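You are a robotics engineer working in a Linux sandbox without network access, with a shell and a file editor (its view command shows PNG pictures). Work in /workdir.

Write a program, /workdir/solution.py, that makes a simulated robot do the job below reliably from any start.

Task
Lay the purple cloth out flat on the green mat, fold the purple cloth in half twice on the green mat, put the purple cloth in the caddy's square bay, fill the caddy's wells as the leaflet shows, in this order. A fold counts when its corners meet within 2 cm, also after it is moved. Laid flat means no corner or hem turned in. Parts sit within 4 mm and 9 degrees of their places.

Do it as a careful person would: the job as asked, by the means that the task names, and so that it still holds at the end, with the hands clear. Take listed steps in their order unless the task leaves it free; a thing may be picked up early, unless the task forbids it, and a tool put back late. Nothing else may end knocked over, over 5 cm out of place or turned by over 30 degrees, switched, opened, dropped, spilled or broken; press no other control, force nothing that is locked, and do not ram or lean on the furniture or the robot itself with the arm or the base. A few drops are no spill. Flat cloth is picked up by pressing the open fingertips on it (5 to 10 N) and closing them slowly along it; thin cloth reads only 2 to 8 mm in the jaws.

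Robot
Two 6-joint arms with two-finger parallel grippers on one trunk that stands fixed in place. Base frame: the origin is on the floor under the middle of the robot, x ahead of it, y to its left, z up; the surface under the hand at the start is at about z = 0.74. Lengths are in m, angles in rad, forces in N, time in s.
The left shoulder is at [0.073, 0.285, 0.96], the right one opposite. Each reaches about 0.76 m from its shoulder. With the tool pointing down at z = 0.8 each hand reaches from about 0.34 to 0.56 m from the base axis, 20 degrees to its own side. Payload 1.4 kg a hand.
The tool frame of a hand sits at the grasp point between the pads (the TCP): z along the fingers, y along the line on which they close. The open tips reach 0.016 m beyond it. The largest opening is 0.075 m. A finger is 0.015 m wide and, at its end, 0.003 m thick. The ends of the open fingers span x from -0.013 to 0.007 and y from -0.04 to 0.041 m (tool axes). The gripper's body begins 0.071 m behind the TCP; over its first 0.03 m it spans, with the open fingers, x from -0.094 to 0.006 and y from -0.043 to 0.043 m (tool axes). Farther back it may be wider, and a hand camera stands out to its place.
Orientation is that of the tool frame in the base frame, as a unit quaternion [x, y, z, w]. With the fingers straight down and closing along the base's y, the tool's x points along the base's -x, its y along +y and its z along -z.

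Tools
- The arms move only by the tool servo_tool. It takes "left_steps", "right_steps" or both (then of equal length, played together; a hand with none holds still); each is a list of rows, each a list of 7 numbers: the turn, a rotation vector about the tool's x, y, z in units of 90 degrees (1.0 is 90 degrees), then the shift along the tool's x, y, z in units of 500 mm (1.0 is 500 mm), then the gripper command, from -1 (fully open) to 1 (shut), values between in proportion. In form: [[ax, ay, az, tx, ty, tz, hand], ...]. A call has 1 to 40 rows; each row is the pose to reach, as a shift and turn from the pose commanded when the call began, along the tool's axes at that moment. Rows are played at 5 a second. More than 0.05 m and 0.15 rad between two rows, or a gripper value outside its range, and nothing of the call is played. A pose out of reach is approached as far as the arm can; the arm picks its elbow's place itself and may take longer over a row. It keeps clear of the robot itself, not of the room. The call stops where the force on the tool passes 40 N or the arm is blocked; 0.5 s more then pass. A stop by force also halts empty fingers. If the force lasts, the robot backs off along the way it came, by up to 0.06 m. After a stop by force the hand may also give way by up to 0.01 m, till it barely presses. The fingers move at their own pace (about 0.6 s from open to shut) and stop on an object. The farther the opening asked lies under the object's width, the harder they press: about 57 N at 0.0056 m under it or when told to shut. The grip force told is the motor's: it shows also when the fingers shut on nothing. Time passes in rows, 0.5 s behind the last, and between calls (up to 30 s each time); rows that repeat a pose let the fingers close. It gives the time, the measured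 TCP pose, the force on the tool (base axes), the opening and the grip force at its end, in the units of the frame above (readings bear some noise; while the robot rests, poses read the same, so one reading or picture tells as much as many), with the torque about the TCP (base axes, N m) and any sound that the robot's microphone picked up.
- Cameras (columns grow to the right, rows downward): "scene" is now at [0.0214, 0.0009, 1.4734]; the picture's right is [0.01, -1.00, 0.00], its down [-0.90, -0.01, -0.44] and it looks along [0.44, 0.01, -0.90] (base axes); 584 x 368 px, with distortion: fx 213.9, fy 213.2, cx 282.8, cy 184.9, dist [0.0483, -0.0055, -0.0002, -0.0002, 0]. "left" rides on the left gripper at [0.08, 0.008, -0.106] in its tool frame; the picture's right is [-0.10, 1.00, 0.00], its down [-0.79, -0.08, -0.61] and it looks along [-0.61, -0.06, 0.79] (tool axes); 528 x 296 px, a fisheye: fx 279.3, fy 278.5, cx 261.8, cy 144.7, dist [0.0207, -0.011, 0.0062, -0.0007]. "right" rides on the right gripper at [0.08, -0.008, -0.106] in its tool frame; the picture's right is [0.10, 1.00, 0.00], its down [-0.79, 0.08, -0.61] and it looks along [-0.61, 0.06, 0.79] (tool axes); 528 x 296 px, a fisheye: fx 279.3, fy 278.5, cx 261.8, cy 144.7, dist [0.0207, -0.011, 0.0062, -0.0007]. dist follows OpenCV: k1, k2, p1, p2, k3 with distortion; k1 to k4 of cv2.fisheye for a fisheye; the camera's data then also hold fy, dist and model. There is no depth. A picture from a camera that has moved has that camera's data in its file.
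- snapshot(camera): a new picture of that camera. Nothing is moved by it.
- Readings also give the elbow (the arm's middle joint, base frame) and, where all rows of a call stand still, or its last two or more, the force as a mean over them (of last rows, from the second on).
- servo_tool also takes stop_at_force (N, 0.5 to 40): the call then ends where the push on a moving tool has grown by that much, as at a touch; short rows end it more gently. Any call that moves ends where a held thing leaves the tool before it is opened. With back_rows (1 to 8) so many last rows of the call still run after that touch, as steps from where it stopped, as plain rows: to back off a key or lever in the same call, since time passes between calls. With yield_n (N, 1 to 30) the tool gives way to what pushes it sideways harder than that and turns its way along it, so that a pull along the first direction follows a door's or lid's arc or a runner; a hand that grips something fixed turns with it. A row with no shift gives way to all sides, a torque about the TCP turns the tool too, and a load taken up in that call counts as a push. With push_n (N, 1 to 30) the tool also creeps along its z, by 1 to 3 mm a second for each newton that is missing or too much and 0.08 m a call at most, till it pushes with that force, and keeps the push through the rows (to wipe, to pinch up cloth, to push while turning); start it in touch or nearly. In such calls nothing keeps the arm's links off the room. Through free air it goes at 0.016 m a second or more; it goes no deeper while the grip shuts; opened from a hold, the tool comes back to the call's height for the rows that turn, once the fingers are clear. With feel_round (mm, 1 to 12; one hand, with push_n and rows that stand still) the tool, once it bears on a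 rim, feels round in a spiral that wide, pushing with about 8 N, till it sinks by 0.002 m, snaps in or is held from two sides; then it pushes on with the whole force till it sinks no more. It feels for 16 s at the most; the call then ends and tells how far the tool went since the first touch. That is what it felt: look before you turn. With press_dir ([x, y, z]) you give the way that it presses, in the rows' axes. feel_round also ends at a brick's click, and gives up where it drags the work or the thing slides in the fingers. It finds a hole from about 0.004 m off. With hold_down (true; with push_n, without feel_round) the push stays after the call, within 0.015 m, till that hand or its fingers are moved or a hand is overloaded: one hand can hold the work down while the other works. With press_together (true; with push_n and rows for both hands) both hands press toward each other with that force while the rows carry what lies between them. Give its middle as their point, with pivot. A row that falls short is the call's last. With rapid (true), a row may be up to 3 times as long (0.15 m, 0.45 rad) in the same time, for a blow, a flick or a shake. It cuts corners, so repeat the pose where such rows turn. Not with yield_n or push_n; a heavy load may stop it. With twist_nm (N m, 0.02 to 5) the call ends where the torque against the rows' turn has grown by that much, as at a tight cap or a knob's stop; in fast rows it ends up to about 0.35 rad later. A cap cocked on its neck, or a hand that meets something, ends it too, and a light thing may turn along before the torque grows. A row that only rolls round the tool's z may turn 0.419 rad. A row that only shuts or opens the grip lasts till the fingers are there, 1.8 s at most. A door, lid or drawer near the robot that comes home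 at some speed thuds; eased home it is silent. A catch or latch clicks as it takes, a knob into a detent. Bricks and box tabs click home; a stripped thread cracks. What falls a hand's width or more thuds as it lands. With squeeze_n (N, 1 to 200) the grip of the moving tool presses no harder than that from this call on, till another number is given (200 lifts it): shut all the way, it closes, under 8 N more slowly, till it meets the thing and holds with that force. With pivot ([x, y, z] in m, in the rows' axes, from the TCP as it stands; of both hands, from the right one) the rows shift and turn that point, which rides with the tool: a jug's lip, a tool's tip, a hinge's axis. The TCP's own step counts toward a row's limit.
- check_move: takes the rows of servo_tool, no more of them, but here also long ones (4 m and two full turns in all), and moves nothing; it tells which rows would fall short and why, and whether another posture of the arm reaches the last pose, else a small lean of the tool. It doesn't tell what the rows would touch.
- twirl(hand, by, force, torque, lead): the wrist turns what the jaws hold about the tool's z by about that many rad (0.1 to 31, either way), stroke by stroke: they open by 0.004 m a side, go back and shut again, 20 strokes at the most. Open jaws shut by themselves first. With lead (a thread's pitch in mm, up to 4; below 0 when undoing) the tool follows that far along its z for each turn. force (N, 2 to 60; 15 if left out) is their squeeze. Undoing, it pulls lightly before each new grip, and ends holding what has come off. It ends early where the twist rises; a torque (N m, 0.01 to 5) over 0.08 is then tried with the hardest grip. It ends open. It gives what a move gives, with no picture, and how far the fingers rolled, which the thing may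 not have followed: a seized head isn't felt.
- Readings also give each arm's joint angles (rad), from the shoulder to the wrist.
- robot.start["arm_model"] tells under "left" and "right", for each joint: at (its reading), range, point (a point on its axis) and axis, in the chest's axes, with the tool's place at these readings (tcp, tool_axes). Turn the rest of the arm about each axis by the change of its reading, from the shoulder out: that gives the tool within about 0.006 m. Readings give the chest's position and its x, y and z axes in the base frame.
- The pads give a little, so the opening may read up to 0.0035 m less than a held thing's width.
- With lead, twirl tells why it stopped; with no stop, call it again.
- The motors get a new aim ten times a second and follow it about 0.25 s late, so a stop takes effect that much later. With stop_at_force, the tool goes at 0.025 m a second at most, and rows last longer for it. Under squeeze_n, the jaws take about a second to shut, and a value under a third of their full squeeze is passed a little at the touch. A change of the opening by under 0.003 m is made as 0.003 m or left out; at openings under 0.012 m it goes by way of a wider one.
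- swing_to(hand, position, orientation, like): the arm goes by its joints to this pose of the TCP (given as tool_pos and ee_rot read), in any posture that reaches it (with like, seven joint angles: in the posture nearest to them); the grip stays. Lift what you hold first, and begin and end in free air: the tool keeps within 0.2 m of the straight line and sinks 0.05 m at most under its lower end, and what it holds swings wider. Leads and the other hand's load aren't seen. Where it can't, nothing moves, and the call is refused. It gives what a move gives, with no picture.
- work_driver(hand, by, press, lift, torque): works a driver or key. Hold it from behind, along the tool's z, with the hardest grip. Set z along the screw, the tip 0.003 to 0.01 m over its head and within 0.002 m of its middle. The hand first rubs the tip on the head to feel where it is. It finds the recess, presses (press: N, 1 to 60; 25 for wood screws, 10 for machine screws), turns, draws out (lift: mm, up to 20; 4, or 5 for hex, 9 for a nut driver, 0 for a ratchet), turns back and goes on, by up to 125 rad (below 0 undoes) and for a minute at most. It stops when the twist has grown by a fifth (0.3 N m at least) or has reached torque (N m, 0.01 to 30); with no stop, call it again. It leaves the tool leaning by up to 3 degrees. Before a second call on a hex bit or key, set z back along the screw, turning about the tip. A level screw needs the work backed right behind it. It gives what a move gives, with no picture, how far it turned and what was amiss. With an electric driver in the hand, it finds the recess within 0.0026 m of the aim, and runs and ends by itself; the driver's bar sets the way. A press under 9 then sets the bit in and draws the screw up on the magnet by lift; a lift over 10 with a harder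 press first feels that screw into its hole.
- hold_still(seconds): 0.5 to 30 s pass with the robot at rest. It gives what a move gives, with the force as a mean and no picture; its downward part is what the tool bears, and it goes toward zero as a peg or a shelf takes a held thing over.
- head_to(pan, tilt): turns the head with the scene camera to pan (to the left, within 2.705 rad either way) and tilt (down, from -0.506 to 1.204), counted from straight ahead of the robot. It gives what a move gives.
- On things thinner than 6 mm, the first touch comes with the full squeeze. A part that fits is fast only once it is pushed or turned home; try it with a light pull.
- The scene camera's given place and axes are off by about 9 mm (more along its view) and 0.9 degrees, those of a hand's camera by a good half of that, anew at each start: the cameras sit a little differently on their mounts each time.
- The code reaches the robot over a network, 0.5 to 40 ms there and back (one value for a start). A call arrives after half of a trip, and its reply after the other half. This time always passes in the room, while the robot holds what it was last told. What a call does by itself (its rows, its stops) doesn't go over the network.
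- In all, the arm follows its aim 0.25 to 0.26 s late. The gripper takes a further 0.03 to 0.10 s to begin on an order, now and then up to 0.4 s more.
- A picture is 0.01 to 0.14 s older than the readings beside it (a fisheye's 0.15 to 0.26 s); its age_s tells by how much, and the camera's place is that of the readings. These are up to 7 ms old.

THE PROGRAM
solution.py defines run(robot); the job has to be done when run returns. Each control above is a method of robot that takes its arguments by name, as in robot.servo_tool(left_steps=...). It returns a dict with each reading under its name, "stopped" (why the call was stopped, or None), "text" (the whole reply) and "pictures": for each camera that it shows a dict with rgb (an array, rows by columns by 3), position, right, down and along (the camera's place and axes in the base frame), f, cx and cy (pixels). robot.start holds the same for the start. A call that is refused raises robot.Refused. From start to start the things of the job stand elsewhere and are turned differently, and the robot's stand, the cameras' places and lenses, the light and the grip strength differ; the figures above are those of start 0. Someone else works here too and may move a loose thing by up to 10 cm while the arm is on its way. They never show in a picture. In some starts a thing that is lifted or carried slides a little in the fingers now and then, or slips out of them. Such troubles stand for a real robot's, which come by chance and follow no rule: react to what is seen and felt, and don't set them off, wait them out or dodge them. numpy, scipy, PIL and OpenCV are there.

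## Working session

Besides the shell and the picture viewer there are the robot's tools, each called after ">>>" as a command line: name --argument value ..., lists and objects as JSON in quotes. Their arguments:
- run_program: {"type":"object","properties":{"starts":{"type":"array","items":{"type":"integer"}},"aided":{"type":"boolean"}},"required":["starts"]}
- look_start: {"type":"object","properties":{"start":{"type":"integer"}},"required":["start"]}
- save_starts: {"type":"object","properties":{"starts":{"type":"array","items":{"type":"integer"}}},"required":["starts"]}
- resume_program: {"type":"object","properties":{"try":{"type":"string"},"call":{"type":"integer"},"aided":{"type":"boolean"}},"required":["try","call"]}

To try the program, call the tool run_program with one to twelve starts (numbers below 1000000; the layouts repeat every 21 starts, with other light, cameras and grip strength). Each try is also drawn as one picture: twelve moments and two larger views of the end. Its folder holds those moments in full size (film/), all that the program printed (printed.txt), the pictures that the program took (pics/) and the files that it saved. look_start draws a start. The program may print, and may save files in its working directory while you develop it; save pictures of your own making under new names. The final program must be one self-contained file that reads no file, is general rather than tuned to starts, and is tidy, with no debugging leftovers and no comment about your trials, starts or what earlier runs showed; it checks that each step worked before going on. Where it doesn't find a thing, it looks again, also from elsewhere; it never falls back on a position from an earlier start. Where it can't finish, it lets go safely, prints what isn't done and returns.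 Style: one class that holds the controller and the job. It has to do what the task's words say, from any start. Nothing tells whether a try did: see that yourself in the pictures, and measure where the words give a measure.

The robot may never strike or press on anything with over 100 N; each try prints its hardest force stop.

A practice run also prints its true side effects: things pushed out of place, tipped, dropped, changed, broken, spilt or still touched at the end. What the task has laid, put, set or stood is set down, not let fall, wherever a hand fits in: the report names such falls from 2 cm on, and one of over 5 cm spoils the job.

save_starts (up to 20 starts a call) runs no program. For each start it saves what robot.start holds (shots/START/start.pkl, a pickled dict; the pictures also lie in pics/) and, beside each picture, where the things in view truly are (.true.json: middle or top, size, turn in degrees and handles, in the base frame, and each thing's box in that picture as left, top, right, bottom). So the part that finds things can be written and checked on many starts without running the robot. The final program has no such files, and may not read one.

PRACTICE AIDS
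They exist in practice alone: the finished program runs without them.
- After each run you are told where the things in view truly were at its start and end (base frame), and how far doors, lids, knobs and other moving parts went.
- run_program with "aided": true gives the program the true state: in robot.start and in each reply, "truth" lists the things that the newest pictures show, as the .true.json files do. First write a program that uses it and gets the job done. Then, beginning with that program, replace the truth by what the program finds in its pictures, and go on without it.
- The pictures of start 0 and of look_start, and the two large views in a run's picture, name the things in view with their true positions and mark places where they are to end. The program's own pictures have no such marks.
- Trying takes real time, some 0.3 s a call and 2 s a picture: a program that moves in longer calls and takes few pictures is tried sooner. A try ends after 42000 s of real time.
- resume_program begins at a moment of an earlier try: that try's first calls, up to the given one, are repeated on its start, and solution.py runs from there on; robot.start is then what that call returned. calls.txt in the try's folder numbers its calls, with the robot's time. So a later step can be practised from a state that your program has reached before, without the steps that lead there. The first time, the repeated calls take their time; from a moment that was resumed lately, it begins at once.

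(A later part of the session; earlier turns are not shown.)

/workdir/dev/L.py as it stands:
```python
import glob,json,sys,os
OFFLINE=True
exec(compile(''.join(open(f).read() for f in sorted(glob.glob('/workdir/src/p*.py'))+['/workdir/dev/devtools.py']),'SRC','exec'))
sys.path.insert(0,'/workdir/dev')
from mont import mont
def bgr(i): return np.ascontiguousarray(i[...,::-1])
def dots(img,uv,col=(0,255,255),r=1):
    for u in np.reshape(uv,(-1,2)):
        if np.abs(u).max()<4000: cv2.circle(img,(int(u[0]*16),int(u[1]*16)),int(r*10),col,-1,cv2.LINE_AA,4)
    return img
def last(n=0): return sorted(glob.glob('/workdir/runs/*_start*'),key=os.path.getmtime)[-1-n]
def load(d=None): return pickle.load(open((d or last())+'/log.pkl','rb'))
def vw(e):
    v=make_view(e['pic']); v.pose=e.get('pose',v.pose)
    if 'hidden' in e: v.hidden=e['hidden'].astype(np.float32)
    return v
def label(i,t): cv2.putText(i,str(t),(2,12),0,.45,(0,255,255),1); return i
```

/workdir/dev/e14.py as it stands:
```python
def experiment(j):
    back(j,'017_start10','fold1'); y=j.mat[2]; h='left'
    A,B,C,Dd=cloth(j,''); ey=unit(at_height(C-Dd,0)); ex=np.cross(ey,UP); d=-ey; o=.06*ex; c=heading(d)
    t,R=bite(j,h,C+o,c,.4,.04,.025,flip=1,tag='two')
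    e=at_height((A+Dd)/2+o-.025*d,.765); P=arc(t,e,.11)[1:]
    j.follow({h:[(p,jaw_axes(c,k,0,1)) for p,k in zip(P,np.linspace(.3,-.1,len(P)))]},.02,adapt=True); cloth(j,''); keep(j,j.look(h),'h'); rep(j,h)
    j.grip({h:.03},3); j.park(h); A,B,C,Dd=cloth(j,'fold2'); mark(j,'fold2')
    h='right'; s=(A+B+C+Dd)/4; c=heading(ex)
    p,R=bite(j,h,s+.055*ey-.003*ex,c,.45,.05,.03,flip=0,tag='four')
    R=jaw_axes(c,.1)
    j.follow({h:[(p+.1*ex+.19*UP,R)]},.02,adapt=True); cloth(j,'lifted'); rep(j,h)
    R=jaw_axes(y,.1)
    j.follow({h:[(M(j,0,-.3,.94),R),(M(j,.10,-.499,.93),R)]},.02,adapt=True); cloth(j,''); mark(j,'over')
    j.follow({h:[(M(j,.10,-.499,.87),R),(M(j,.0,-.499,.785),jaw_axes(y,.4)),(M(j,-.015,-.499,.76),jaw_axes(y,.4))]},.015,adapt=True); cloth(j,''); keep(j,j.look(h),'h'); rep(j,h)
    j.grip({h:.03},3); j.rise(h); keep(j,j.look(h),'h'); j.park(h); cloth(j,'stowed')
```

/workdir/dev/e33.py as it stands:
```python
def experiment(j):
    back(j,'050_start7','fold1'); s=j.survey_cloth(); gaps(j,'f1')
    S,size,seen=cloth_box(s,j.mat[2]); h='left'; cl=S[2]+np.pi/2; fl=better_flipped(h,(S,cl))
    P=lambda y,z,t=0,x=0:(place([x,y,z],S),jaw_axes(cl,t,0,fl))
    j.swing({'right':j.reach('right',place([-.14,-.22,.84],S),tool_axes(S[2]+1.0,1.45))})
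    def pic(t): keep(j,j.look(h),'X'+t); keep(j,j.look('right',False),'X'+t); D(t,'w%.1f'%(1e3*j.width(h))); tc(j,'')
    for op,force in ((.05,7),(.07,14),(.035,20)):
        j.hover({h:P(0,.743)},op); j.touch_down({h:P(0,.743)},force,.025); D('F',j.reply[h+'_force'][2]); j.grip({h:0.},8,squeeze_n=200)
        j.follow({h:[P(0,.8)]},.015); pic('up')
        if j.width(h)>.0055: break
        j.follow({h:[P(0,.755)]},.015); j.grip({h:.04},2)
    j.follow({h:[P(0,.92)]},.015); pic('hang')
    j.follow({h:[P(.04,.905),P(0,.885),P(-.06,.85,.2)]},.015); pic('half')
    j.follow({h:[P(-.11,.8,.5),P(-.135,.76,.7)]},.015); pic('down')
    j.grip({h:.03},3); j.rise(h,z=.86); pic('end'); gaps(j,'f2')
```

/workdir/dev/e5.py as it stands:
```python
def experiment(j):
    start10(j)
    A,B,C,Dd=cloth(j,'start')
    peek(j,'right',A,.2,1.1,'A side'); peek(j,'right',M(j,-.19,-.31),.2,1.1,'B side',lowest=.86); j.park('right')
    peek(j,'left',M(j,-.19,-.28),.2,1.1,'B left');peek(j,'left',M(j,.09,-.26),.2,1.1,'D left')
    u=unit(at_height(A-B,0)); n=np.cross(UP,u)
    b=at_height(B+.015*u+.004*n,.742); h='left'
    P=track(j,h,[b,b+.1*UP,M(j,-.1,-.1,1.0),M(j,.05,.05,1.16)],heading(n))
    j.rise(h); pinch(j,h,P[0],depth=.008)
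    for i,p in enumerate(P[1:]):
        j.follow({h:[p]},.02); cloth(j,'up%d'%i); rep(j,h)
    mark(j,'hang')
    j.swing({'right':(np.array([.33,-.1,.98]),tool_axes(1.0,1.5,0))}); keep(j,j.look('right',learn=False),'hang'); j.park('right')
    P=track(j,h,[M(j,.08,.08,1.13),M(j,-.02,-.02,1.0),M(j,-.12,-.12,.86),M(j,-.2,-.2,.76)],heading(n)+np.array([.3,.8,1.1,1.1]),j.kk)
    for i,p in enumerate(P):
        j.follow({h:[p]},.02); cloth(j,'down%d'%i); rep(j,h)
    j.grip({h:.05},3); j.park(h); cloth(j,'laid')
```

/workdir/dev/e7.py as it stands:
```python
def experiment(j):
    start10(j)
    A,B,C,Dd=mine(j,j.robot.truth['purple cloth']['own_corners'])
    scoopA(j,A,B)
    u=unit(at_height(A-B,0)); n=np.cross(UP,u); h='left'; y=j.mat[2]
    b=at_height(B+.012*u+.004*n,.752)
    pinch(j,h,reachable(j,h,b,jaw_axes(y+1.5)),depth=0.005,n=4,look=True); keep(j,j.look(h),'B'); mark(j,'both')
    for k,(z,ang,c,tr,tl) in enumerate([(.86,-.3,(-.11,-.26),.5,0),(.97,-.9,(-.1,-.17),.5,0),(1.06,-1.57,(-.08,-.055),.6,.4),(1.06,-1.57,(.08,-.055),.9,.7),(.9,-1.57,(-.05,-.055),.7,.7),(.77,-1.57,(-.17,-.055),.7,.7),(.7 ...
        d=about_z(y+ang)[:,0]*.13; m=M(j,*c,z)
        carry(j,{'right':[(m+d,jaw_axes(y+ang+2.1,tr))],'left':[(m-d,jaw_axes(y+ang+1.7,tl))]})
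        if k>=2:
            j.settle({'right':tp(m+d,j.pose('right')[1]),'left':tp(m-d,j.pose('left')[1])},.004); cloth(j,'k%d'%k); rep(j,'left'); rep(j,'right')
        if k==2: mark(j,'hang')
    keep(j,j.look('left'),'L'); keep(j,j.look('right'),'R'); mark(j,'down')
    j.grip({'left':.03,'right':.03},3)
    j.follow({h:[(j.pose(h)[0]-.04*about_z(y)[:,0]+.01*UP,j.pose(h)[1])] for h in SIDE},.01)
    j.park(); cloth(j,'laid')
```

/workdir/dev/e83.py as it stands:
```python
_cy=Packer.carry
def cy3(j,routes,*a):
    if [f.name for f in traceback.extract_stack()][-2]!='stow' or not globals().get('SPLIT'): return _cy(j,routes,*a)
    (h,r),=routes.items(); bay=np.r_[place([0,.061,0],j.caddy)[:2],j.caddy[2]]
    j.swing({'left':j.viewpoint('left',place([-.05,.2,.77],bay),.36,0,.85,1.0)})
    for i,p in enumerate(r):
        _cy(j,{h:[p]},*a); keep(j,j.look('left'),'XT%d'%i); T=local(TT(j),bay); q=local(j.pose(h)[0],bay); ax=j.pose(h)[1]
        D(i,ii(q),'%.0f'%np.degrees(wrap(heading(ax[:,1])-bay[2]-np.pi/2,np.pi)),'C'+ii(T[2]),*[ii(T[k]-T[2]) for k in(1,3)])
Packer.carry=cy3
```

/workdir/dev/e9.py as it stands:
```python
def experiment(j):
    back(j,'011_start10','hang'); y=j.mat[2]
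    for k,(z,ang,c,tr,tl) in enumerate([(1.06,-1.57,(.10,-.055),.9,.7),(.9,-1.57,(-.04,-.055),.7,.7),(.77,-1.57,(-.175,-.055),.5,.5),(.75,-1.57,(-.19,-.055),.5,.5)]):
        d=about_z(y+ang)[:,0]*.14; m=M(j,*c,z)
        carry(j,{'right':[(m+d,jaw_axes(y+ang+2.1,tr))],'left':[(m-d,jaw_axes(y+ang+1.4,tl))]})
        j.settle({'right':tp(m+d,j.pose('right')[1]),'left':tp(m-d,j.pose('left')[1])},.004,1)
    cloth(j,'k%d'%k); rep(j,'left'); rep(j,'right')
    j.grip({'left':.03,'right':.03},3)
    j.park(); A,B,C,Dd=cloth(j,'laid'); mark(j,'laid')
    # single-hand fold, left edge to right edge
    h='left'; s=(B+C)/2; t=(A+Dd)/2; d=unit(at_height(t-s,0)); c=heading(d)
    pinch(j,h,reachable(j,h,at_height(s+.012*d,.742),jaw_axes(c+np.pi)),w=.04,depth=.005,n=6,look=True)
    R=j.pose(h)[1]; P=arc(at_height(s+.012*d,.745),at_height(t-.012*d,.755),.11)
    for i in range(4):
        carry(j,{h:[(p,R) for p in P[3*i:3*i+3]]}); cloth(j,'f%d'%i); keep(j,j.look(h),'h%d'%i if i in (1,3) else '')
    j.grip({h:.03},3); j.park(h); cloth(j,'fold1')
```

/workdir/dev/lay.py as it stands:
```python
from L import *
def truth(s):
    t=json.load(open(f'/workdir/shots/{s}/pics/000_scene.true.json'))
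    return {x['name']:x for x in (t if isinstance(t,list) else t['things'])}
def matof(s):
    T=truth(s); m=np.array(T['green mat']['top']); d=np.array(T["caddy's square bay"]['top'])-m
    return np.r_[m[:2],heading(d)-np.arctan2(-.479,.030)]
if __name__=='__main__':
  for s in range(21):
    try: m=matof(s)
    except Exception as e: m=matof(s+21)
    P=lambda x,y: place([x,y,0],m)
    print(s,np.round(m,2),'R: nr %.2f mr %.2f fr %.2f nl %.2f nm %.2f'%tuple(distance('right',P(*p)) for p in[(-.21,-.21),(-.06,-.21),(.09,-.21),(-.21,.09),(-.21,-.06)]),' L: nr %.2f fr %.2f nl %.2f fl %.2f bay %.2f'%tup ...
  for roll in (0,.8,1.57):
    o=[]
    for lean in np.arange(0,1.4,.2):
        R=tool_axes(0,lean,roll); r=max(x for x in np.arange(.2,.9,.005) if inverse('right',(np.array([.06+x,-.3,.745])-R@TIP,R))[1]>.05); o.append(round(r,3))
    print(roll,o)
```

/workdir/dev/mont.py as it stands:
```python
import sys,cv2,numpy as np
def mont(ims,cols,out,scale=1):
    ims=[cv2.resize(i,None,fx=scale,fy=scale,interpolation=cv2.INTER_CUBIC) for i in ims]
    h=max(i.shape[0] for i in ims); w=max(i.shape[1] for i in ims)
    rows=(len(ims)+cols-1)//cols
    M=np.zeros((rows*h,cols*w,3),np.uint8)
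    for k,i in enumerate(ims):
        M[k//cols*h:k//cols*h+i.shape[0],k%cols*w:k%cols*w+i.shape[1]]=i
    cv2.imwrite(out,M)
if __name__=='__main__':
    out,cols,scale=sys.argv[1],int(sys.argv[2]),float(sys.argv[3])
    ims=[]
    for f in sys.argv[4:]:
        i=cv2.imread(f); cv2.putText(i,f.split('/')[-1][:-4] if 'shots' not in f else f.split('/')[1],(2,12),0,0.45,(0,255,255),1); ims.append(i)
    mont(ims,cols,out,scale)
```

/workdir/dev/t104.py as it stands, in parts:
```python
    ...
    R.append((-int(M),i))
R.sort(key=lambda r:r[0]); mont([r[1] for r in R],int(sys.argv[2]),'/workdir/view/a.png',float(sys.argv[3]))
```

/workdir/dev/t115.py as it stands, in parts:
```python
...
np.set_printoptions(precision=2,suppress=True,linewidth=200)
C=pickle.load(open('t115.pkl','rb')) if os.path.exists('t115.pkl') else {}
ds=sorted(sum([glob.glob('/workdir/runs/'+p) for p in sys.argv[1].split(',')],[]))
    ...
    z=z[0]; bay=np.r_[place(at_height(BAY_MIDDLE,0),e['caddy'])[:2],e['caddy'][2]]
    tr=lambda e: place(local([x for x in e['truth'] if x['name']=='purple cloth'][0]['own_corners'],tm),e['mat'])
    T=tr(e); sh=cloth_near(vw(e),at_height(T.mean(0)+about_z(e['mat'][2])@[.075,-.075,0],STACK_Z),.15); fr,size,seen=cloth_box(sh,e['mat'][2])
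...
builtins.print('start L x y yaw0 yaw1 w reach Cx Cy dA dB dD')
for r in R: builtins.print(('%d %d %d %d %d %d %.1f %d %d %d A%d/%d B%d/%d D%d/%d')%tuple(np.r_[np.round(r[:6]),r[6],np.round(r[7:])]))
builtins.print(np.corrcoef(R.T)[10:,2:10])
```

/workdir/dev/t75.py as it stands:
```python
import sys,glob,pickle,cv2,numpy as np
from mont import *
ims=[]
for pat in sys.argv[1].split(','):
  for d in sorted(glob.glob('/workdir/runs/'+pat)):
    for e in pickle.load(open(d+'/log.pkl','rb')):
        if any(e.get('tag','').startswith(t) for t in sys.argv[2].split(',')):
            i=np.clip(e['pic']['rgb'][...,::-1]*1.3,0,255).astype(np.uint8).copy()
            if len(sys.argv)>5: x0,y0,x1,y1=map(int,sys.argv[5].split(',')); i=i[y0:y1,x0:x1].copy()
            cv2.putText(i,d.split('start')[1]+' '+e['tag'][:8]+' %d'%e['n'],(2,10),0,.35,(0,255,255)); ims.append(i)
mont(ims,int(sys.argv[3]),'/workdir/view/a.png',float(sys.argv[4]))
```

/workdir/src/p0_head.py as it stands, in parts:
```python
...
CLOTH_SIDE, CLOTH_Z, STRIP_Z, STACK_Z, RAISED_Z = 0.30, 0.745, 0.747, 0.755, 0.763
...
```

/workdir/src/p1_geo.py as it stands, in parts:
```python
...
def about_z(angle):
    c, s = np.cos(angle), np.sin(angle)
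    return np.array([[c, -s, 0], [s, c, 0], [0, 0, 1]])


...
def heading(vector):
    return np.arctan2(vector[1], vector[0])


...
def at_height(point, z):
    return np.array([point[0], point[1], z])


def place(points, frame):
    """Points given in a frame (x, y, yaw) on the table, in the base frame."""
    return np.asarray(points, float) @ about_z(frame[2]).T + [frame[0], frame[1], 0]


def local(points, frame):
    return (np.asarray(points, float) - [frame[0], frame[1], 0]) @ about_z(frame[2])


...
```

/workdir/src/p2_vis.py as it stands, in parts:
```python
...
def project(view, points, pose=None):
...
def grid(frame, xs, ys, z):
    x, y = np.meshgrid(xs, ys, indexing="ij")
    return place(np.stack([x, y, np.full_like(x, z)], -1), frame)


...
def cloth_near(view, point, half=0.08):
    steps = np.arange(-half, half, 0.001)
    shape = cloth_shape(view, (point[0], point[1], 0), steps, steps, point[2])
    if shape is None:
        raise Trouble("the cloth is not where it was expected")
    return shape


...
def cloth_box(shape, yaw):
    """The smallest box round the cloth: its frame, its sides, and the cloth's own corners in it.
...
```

```bash
cd /workdir && grep -l "stow\|hang" dev/e*.py | tr '\n' ' '; echo; cat dev/e75.py | head -40; echo ------; cat dev/e80.py; echo -----; grep -n "def stow\|def hang" -A14 dev/e2*.py dev/e3*.py | cut -d- -f3- | cut -c1-220 | head -70
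```

```text
dev/e10.py dev/e12.py dev/e14.py dev/e15.py dev/e22.py dev/e25.py dev/e3.py dev/e33.py dev/e5.py dev/e50.py dev/e51.py dev/e60.py dev/e62.py dev/e67.py dev/e68.py dev/e69.py dev/e7.py dev/e70.py dev/e71.py dev/e75.py dev/e76.py dev/e80.py dev/e82.py dev/e83.py dev/e9.py 
TR=[]; SPLIT=('fold_second',)
def trace(j,tag,cam='scene'):
    v=j.snapshot(cam); j.robot.pics.pop(); c=j.robot.truth['purple cloth']
    TR.append(dict(tag=tag,T=TT(j),q={h:j.pose(h) for h in SIDE},w={h:j.width(h) for h in SIDE},F={h:j.reply[h+'_force'] for h in SIDE},top=c['top_z'],mat=j.mat,caddy=j.caddy,im=v.rgb,cam=cam,mount=j.mount.get(cam)))
    pickle.dump(TR,open('trace.pkl','wb'))
def _st(): return [f.name for f in traceback.extract_stack() if f.name not in('g','g2','<lambda>','_st','cy2','gr2','se2')]
_cy=Packer.carry
def cy2(j,routes,*a):
    s=_st()[-1]
    if s not in('fold_second','tow_strip','stow','lift_layers'): return _cy(j,routes,*a)
    (h,r),=routes.items()
    if s in SPLIT:
        for i,p in enumerate(r): _cy(j,{h:[p]},*a); trace(j,s[:4]+str(i),h); TR[-1]['goal']=p
    else: _cy(j,routes,*a); trace(j,s[:4],h); TR[-1]['goal']=r[-1]
Packer.carry=cy2
hook('bite',before=lambda j,g,*a: j.folds and trace(j,'pre%d'%j.folds),after=lambda j,r,g,*a: j.folds and (trace(j,'bit%d'%j.folds,list(g)[0]),TR[-1].update(pin=r)))
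hook('slip_out',before=lambda j,h,o: trace(j,'set'+_st()[-1][:4],h),after=lambda j,r,h,o: trace(j,'out'+_st()[-1][:4],h))
hook('grip',after=lambda j,r,o,*a,**k: _st()[-1]=='slip_out' and trace(j,'opn'+_st()[-2][:4],list(o)[0]))
hook('survey_cloth',after=lambda j,s: j.folds==2 and trace(j,'sur'))
------
def peer(j,h,c,az,slant,away):
    eye,lens=j.mount[h]; opts=[]
    for extra,sw,lean in product((0,.025,.05,.08),(0,.25,-.25,.5,-.5),np.arange(-.8,.71,.1)):
        sight=np.sin(slant)*towards(az)-np.cos(slant)*UP; b=bearing(h,c)
        ax=tool_axes(b,lean,wrap(az+sw-b)); off=np.arccos(ax@unit(lens@[0,-.1,1])@sight)
        if off<.35: opts.append((off+8*extra,[(c-(away+extra)*sight-ax@(eye-TIP),ax)]))
    return j.choose(h,[o for o in opts if o[1][0][0][2]>.8],FULL_OPENING,room=(.015,.015))[0][0]
def views(j,h,f,tag):
    j.snapshot('scene'); j.robot.pics.pop(); c=TT(j).mean(0)
    for i,(daz,slant) in enumerate(((0,.9),(0,.62),(0,.35))):
        try: pose=peer(j,h,c,f-np.pi/4+daz,slant,.21)
        except Trouble: D('nov%d'%i); continue
        if np.linalg.norm(j.pose(h)[0]-pose[0])>.15 or stride(j.pose(h),pose,1,.6)>1: j.hover({h:pose},FULL_OPENING,0)
        else: j.follow({h:[(at_height(pose[0],max(pose[0][2],.85)),pose[1]),pose] if i==0 else [pose]},openings={h:FULL_OPENING},adapt=True)
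        keep(j,j.look(h),'XU%s%d'%(tag,i))
def stroke(j,h,f,spot,v):
    b=bearing(h,spot); OP=.022
    opts=[(abs(lean)+abs(sw)+3*abs(ax[2,1]),[(spot,ax),(spot+v,ax)]) for sw,lean in product(np.arange(-1.5,1.6,.15),np.arange(-.8,.71,.05)) for ax in [tool_axes(b,lean,wrap(f-np.pi/4+sw-b))]]
    pose=j.choose(h,opts,OP)[0][0]
    j.follow({h:[(at_height(pose[0],.81),pose[1])]},openings={h:OP},adapt=True); j.touch_down({h:pose},5.,.02); F=j.reply[h+'_force'][2]; q=j.pose(h)[0]
    for k in range(5):
        rest=(q+v-j.pose(h)[0])*[1,1,0]; pt,ax,_=forward(h,j.command[h])
        if np.linalg.norm(rest)<.002: break
        j.play({h:[inverse(h,(pt+rest*s,ax))[0] for s in(.33,.66,1)]})
    q2=j.pose(h)[0]; F2=j.reply[h+'_force'][2]; j.rise(h,z=.81)
    return 'F%.0f/%.0f z%.0f'%(F,F2,1e3*q[2])+ii((q2-q)@about_z(f))
def align(j,h,f,tag):
    for n in range(3):
        views(j,h,f,tag+str(n)); T0=TT(j); P=(T0@about_z(f))[:,:2]; G=np.array([.5,.25,0,1])[:,None]
        d=min(product(np.arange(-.02,.021,.001),repeat=2),key=lambda d: cdist(P+G*d,P+G*d).max()+.15*np.hypot(*d))
        if n==2 or np.hypot(*d)<.004 or cdist(P,P).max()>.05: break
        try: s=stroke(j,h,f,at_height(T0[3]+about_z(f)@[.022,-.022,0],.752+.004*(h=='right')),about_z(f)@[*d,0])
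        except Trouble: D('nostroke'); break
        j.snapshot('scene'); j.robot.pics.pop(); T=TT(j)
        D('S'+ii(d)+s,*['%d/%d'%tuple(np.round(1e3*x[:2])) for x in (T-T0)@about_z(f)],'M%.0f'%(1e3*cdist(T[:,:2],T[:,:2]).max()))
    j.park(h)
hook('stow',before=lambda j,s: align(j,'left',cloth_box(s,j.mat[2])[0][2],'m'),after=lambda j,r,s: j.pt[0]=='r' and align(j,'right',j.caddy[2],'b'))
-----
```

```bash
cd /workdir && grep -h "stow" dev/e3.py dev/e5.py dev/e7.py dev/e9.py dev/e1[0245].py dev/e2[25].py dev/e33.py dev/e5[01].py dev/e62.py dev/e6[789].py dev/e7[016].py dev/e83.py | cut -c1-260
```

```text
    j.grip({h:.04},3); j.rise(h); keep(j,j.look(h),'h'); j.park(h); cloth(j,'stowed')
    j.grip({h:.03},3); j.rise(h); keep(j,j.look(h),'h'); j.park(h); cloth(j,'stowed')
    j.grip({h:.04},3); j.rise(h); keep(j,j.look(h),'h'); j.park(h); cloth(j,'stowed')
        j.stow(s); s=j.survey_cloth(); keep(j,s.view,'Xst'); gaps(j,'stow')
    mark(j,'stow'); y=cloth_box(s,j.mat[2])[0][2]; X,Y=towards(y),towards(y+np.pi/2); tidy('right',0,.767); s=j.survey_cloth(); keep(j,s.view,'Xend')
        if local(s.middle,j.caddy)[1]>CADDY_HALF[1]: j.stow(s)
        if local(s.middle,j.caddy)[1]>CADDY_HALF[1]: j.stow(s)
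def stow2(self,shape,V):
    s=j.survey_cloth(); j.T0=local(TT(j),j.mat); stow2(j,s,V); j.survey_cloth(); disp(j,'END'); bayshot(j)
hook('stow',after=lambda j,*a: bayshot(j))
    if traceback.extract_stack()[-2].name!='stow': return _c(j,routes,step)
    if traceback.extract_stack()[-2].name!='stow': return _c(j,routes,step)
hook('stow',before=lambda j,s: closeups(j,'left','m'),after=lambda j,r,s: closeups(j,'right','b'))
hook('stow',after=lambda j,r,s: strokes(j,'right',j.caddy[2]))
def stow(j,shape):
Packer.stow=stow; NT=8
    if [f.name for f in traceback.extract_stack()][-2]!='stow' or not globals().get('SPLIT'): return _cy(j,routes,*a)
```

```bash
cd /workdir && cat dev/e76.py dev/e62.py; cat dev/e22.py | cut -c1-240; tail -n 8 dev/e12.py dev/e14.py dev/e15.py | cut -c1-240
```

```text
BASE=((.15,.90),(.115,.86),(.06,.825),(.02,.79),(0,.768)); DRAG=((.19,.90),(.14,.86),(.075,.825),(.03,.79),(0,.768))
VAR=[dict(n='basic',p=BASE,t=(0,0,0,0,0)),dict(n='tilt',p=BASE,t=(.3,.4,.5,.6,.6)),dict(n='drag',p=DRAG,t=(0,0,0,0,0)),dict(n='deep',p=BASE,t=(.2,.3,.3,.3,.3),d=.04)]
R=[]
def TS(j): j.snapshot('scene'); j.robot.pics.pop(); return TT(j)
def hang(j,V,stack):
    h='right'; edge=place([0,-.078,STACK_Z],stack); j.rise(h); j.swing({h:j.viewpoint(h,edge,.28)},{h:FULL_OPENING})
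    stack,_,seen=cloth_box(cloth_near(j.look(h),at_height(stack,STACK_Z),.15),stack[2]); edge,cl=(seen[0]+seen[3])/2,heading(seen[3]-seen[0])+np.pi/2; d=V.get('d',STACK_BITE)
    j.hover({h:j.plan_towing(h,edge,cl,d)[0]},FULL_OPENING); pose,_=j.plan_towing(h,edge_near(j.look(h),edge,cl),cl,d); T=[TS(j)]
    pin=j.bite({h:pose},cl,d,.018)[h]; T.append(TS(j)); w=j.width(h)
    if not hasattr(j,'p0'): j.p0=pin
    P=lambda o,y,z,t=0,c=cl:(at_height(o+y*towards(c),z-(d-STACK_BITE)*(z>.8)),about_z(c-cl)@turn(t*towards(cl-np.pi/2))@pose[1]); c0=j.mat[2]+np.pi/2
    j.carry({h:[P(pin,*s) for s in((0,.765),(.03,.82),(.08,.87))]+[P(j.p0,V['p'][0][0],.93,0,c0)]},.015); j.reply=j.robot.hold_still(seconds=.5); v=j.snapshot('scene'); T.append(TT(j)); q=j.pose(h); im=j.snapshot(h).rgb
    j.carry({h:[P(j.p0,*s,t,c0) for s,t in zip(V['p'],V['t'])]},.012); T.append(TS(j)); j.slip_out(h,STOW_OPENING); T.append(TS(j))
    R.append(dict(V=V,T=T,f=[cl-np.pi/2]*2+[j.mat[2]]*3,w=w,q=q,im=im,top=j.robot.truth['purple cloth']['top_z'],box=mine(j,j.robot.truth['purple cloth']['corners']))); pickle.dump(R,open('hang.pkl','wb'))
    return np.r_[(j.p0+.055*towards(c0))[:2],j.mat[2]]
def stow(j,shape):
    stack=cloth_box(shape,j.mat[2])[0]; k=int(j.mat[0]*1e4)
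    for n in range(NT): stack=hang(j,VAR[(k+n)%len(VAR)],stack)
    raise KeyError('done')
Packer.stow=stow; NT=8
def disp(j,tag,absolute=False):
    j.scene(); T=local(TT(j),j.mat); d=(T-j.T0)[:,:2]; d=d if absolute else d-d[2]
    D(tag,*[n+'%d/%d'%tuple(np.round(1e3*v)) for n,v in zip('ABCD',d) if absolute or n!='C'])
def stow2(self,shape,V):
    stack, size, _ = cloth_box(shape, self.mat[2]); hand='right'
    edge = place([0, -size[1] / 2, STACK_Z], stack)
    self.swing({hand: self.viewpoint(hand, edge, 0.28)}, {hand: FULL_OPENING})
    seen = cloth_box(cloth_near(self.look(hand), at_height(stack, STACK_Z), 0.15), stack[2])[2]
    edge, closing = seen[0] + (0.5 + STOW_ASIDE / 0.15) * (seen[3] - seen[0]), heading(seen[3] - seen[0]) + np.pi / 2
    pose, route = self.plan_towing(hand, edge, closing)
    if 'under' in V:
        axes=pose[1]; o=V.get('open',.045); way=towards(closing); y=axes[:,1]*np.sign(axes[:,1]@way)
        low=at_height(edge,MAT_Z+.005*abs(axes[2,0])+.002)
        p=(low-.012*way+o/2*y,axes)
        self.hover({hand:p},o); self.touch_down({hand:p},V.get('force',4.),.018)
        point,ax,_=forward(hand,self.command[hand]); n=6; push=(.012+V['under'])*way
        self.play({hand:[inverse(hand,(point+push*(i+1)/n,ax))[0] for i in range(n)]})
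        disp(self,'under',True); self.look(hand)
        sh=np.r_[np.linspace(0,1,7),1]
        self.play({hand:[inverse(hand,(point+push-s*(o/2-.004)*y*[V.get('back',1),V.get('back',1),.7],ax))[0] for s in sh]},{hand:o*(1-sh)},squeeze_n=20)
        self.grip({hand:0.},squeeze_n=200); pinned=self.pose(hand)[0]
    else:
        self.hover({hand: pose}, FULL_OPENING)
        pinned = self.bite({hand: pose}, closing, STACK_BITE,V.get('lead',.012))[hand]
    disp(self,'w%.1f'%(1e3*self.width(hand)),True); self.look(hand)
    self.carry({hand: [(at_height(pinned, 0.765), pose[1])] + route}, 0.015)
    self.settle({hand: route[-1][0]}, 0.003, 1)
    disp(self,'towed'); self.look(hand)
    self.slip_out(hand)
def experiment(j):
    V=nextv(); back(j,*V['at']); globals().update({k:v for k,v in V.items() if k.isupper()})
    s=j.survey_cloth(); j.T0=local(TT(j),j.mat); stow2(j,s,V); j.survey_cloth(); disp(j,'END'); bayshot(j)
def experiment(j):
    back(j,'028_start3','hang'); S=j.sheet; fl={'right':0,'left':0}
    def go(P,ds=0): j.carry_hem([(place([x,y,z],S),S[2],t) for x,y,z,t in P],.28+ds,fl)
    def far(y,z):
        for x in np.arange(.21,.1,-.005):
            with suppress(Trouble):
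                for h,p in j.hem_poses(place([x,y,z],S),S[2],.29,.9,fl).items(): j.reach(h,*p,.1)
                return (x,y,z,.9)
    old=lambda:[far(0,1.06),(.02,0,.9,.7),(-.115,0,.77,.5),(-.13,0,.755,.5)]
    arc=lambda:[far(0,1.045),(.07,0,.99,.7),(0,0,.92,.6),(-.07,0,.84,.5),(-.13,0,.755,.5)]
    side=lambda:[far(-.04,1.045),(.09,-.02,.99,.7),(0,0,.91,.6),(-.07,0,.83,.5),(-.13,0,.755,.5)]
    for name,P,cl,ds in (('arc',arc,(0,0),0),('old',old,(-.25,.5),0),('old0',old,(0,0),0),('arc-',arc,(0,0),-.012),('arc+',arc,(0,0),.012),('side',side,(0,0),0)):
        HEM_CLOSING.update(left=cl[0],right=cl[1]); P=P()
        go([(.0,0,1.06,.5)]+P[:1],ds); j.reply=j.robot.hold_still(seconds=.5); j.scene(); tc(j,name+' hang'); D('  ',[mm(j,j.pose(h)[0]) for h in SIDE])
        go(P[1:],ds); j.scene(); tc(j,name+' laid')
==> dev/e12.py <==
    h='right'; s=(A+B+C+Dd)/4
    pinch2(j,{h:j.reach(h,at_height(s+.05*ey+.012*ex,.745),jaw_axes(heading(ex),0,0,1))},w=.05,look=True,force=5)
    p,R=j.pose(h); R=jaw_axes(heading(ex),0,0,1)
    j.follow({h:[(p+.02*ex+.06*UP,R),(p+.1*ex+.19*UP,R)]},.02,adapt=True); cloth(j,'lifted'); keep(j,j.look(h),'h'); rep(j,h)
    R=jaw_axes(y,0,0,1)
    j.follow({h:[(M(j,0,-.3,.94),R),(M(j,.10,-.504,.93),R)]},.02,adapt=True); cloth(j,''); mark(j,'over')
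    j.follow({h:[(M(j,.10,-.504,.87),R),(M(j,.0,-.504,.785),jaw_axes(y,.3,0,1)),(M(j,-.01,-.504,.765),jaw_axes(y,.3,0,1))]},.015,adapt=True); cloth(j,''); keep(j,j.look(h),'h'); rep(j,h)
    j.grip({h:.04},3); j.rise(h); keep(j,j.look(h),'h'); j.park(h); cloth(j,'stowed')

==> dev/e14.py <==
    h='right'; s=(A+B+C+Dd)/4; c=heading(ex)
    p,R=bite(j,h,s+.055*ey-.003*ex,c,.45,.05,.03,flip=0,tag='four')
    R=jaw_axes(c,.1)
    j.follow({h:[(p+.1*ex+.19*UP,R)]},.02,adapt=True); cloth(j,'lifted'); rep(j,h)
    R=jaw_axes(y,.1)
    j.follow({h:[(M(j,0,-.3,.94),R),(M(j,.10,-.499,.93),R)]},.02,adapt=True); cloth(j,''); mark(j,'over')
    j.follow({h:[(M(j,.10,-.499,.87),R),(M(j,.0,-.499,.785),jaw_axes(y,.4)),(M(j,-.015,-.499,.76),jaw_axes(y,.4))]},.015,adapt=True); cloth(j,''); keep(j,j.look(h),'h'); rep(j,h)
    j.grip({h:.03},3); j.rise(h); keep(j,j.look(h),'h'); j.park(h); cloth(j,'stowed')

==> dev/e15.py <==
    h='right'; d=unit(ex+ey); c=heading(d); s=(A+B+C+Dd)/4; s=s+d*min((P-s)@d for P in (A,B,C,Dd))
    p,R=pin(j,h,s,c,.3,.055,tag='four')
    R=jaw_axes(c,.1)
    j.follow({h:[(p+.05*d+.12*UP,R),(p+.1*d+.22*UP,R)]},.02,adapt=True); cloth(j,'lifted'); rep(j,h)
    c=y+np.pi/4; R=jaw_axes(c,.1); b=M(j,.03,-.479,0); d=about_z(c)[:,0]
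    j.follow({h:[(M(j,0,-.3,.97),R),(b+.095*d+.96*UP,R)]},.02,adapt=True); cloth(j,'over'); mark(j,'over')
    j.follow({h:[(b+.095*d+.915*UP,R),(b-.04*d+.79*UP,jaw_axes(c,.3)),(b-.05*d+.762*UP,jaw_axes(c,.3))]},.015,adapt=True); cloth(j,''); keep(j,j.look(h),'h'); rep(j,h)
    j.grip({h:.04},3); j.rise(h); keep(j,j.look(h),'h'); j.park(h); cloth(j,'stowed')
```

```bash
cd /workdir/dev && cat > t116.py <<'Q'
from lay import *
from mont import *
import re,pickle,os
np.set_printoptions(precision=2,suppress=True,linewidth=200)
C=pickle.load(open('t115.pkl','rb')); F=pickle.load(open('t116.pkl','rb')) if os.path.exists('t116.pkl') else {}
for d in C:
    if d in F: continue
    s=int(d.split('start')[1])%21
    try: tm=matof(s)
    except Exception: tm=matof(s+21)
    L=load(d); e=[e for e in L if e.get('tag','').startswith('stow')][0]; sc=[x for x in L if x['cam']=='scene' and 'pose' in x and x['n']<e['n']][-1]
    T=place(local([x for x in e['truth'] if x['name']=='purple cloth'][0]['own_corners'],tm),e['mat'])
    v=vw(e); sh=cloth_near(v,at_height(T.mean(0)+about_z(e['mat'][2])@[.075,-.075,0],STACK_Z),.15); fr,size,seen=cloth_box(sh,e['mat'][2])
    f=np.r_[T[2,:2],heading(seen[3]-seen[0])]; S=1e3*local(seen,f)[:,:2]; P=1e3*local(T,f)
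    g=grid(f,np.arange(.19,-.03,-.001),np.arange(.04,-.18,-.001),STACK_Z); px=project(v,g).astype(np.float32)
    im=cv2.remap(v.rgb,px[...,0],px[...,1],cv2.INTER_LINEAR)[...,::-1].copy()
    F[d]=(S,P,im)
pickle.dump(F,open('t116.pkl','wb'))
ds=list(C); R=np.array([C[d] for d in ds]); S=np.array([F[d][0] for d in ds]); P=np.array([F[d][1] for d in ds])
X=np.c_[S[:,0,0],S[:,0,1],S[:,2,1],S[:,2,0]-S[:,3,0],S[:,3,0]-S[:,0,0],P[:,0,0],P[:,0,1],P[:,3,0],P[:,3,1],P[:,3,2],P[:,1,1],R[:,3]>450,R[:,5],R[:,6]]
names='nrx nry fly fl-frx crl Ax Ay Dx Dy Dz By long yaw1 w'.split(); builtins.print(names,'\n',X.mean(0),'\n',X.std(0))
for n,y in(('dAx',R[:,10]),('dDx',R[:,14]),('dAy',R[:,11]),('dDy',R[:,15])): builtins.print(n,np.corrcoef(np.c_[y,X].T)[0,1:])
o=np.argsort(R[:,14]+R[:,15]); ims=[]
for i in list(o[:10])+list(o[-10:]):
    im=F[ds[i]][2].copy(); cv2.putText(im,'%d D%d/%d'%(R[i,0],R[i,14],R[i,15]),(2,10),0,.35,(0,255,255)); ims.append(im)
mont(ims,5,'/workdir/view/a.png',1.2)
Q
python3 t116.py
```

```text
['nrx', 'nry', 'fly', 'fl-frx', 'crl', 'Ax', 'Ay', 'Dx', 'Dy', 'Dz', 'By', 'long', 'yaw1', 'w'] 
 [ -23.5  -141.16   14.31   15.31  156.02    4.45    9.58    3.95    5.71  762.93    7.8     0.38    5.86    7.98] 
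 [ 3.68  3.71 13.93 11.32  4.79  5.18  4.95  4.61  8.15  1.84  3.98  0.49  5.51  0.65]
dAx [ 0.11 -0.44 -0.21  0.28 -0.05 -0.32 -0.18 -0.28 -0.49  0.29 -0.41  0.45 -0.3  -0.01]
dDx [ 0.08 -0.26 -0.32  0.32 -0.   -0.01  0.18 -0.33 -0.25  0.15 -0.31  0.38 -0.32 -0.16]
dAy [ 0.06 -0.16 -0.2   0.47 -0.08  0.19  0.27 -0.28 -0.06 -0.09 -0.29  0.19 -0.09 -0.26]
dDy [ 0.02 -0.15 -0.11  0.36 -0.1   0.12  0.35 -0.28 -0.03 -0.08 -0.22  0.18 -0.07 -0.23]
```

View /workdir/view/a.png

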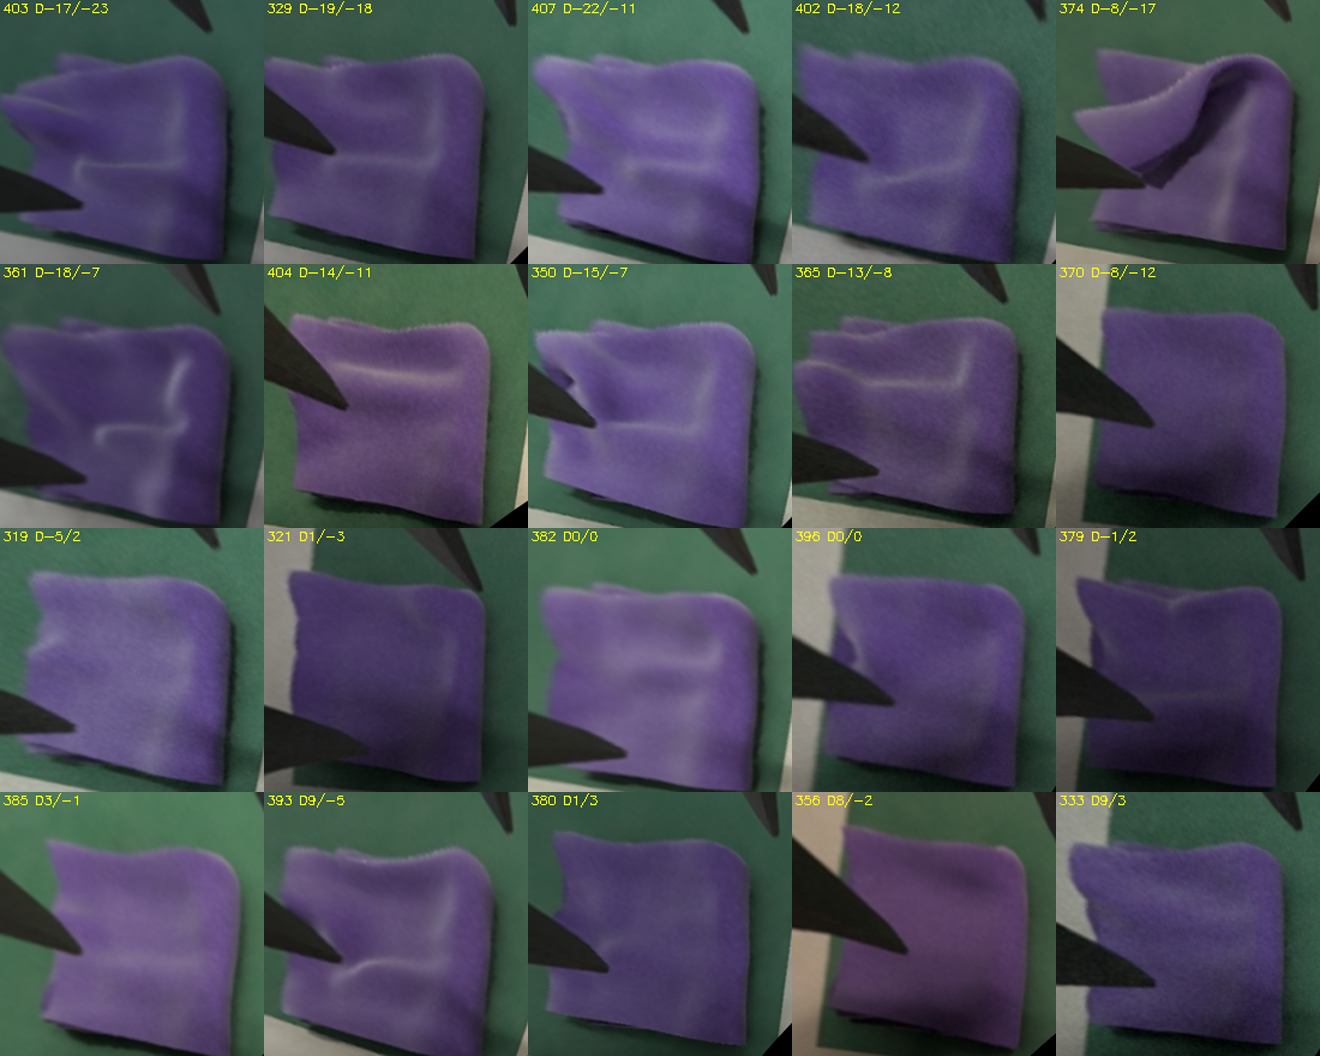

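```bash
cd /workdir/dev && python3 t75.py '213_start40[2347],213_start39[689],213_start40[05]' 'stow' 4 0.7; ls ../runs/213_start403/film | head -20
```

```text
00_0s.png
01_16s.png
02_46s.png
03_59s.png
04_81s.png
05_111s.png
06_140s.png
07_168s.png
08_206s.png
09_243s.png
10_277s.png
11_311s.png
```

View /workdir/view/a.png

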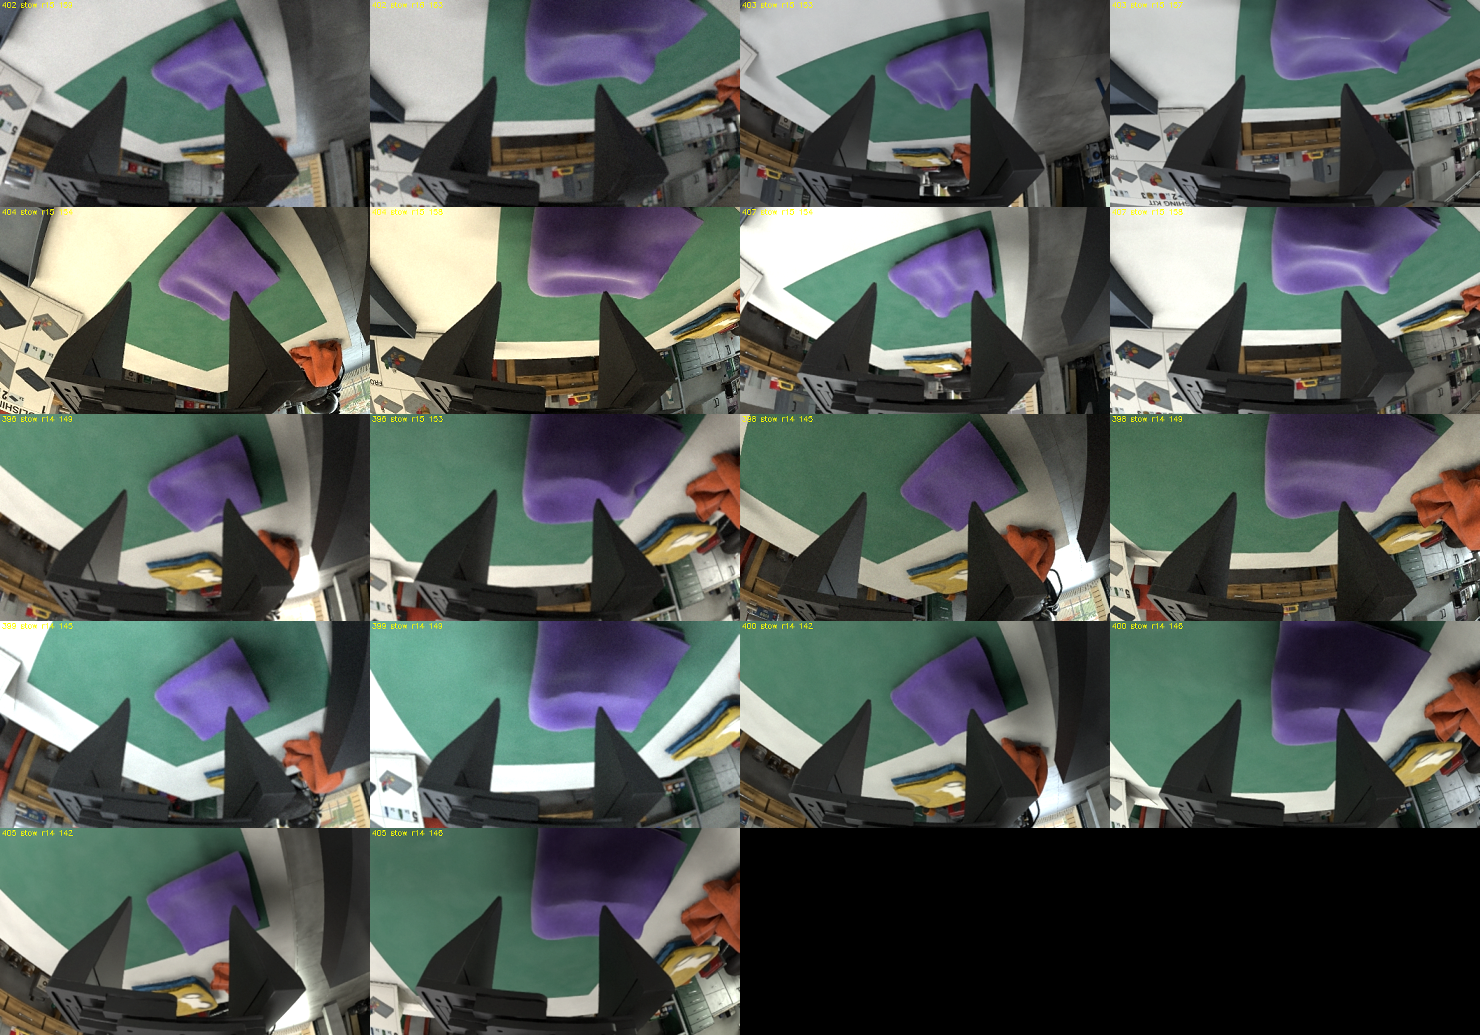

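```bash
cd /workdir/dev && cat > t117.py <<'Q'
from lay import *
np.set_printoptions(precision=2,suppress=True,linewidth=200)
for d in sorted(glob.glob('/workdir/runs/213_*')):
    L=load(d); e=[e for e in L if e.get('tag','')=='Xk5'][0]; R=Rotation.from_quat(e['reply']['left_ee_rot']).as_matrix(); A=about_z(-e['mat'][2])@R
    builtins.print(d[-3:],'tow' in open(d+'/dbg.txt').read(),'x',A[:,0],'z',A[:,2],local(np.array(e['reply']['left_tool_pos']),e['mat']))
Q
python3 t117.py; python3 t75.py '212_start*' 'XRp,XRw' 6 0.75 100,20,430,240
```

```text
396 False x [-1.   -0.03  0.02] z [ 0.02 -0.89 -0.45] [-0.13  0.15  0.81]
397 True x [-0.99  0.13  0.01] z [-0.12 -0.87 -0.47] [-0.07 -0.07  0.8 ]
398 False x [-1.   -0.03 -0.03] z [ 0.04 -0.86 -0.5 ] [-0.17  0.16  0.8 ]
399 True x [-1.    0.01  0.01] z [-0.01 -0.88 -0.48] [-0.06  0.09  0.8 ]
400 False x [-1.   -0.03  0.06] z [-0.   -0.86 -0.52] [-0.15  0.17  0.8 ]
401 True x [-1.   -0.06 -0.03] z [ 0.07 -0.87 -0.5 ] [-0.18 -0.08  0.8 ]
402 True x [-0.99 -0.15 -0.  ] z [ 0.14 -0.87 -0.47] [-0.19 -0.07  0.81]
403 True x [-0.98 -0.18  0.  ] z [ 0.15 -0.86 -0.49] [-0.18 -0.07  0.81]
404 True x [-1.    0.01 -0.06] z [ 0.02 -0.87 -0.5 ] [-0.17 -0.08  0.8 ]
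405 False x [-1.   -0.07 -0.05] z [ 0.08 -0.89 -0.44] [-0.18  0.16  0.81]
406 True x [-1.   -0.06  0.07] z [ 0.02 -0.89 -0.45] [-0.16 -0.08  0.81]
407 True x [-0.99 -0.15 -0.02] z [ 0.14 -0.87 -0.47] [-0.18 -0.09  0.81]
```

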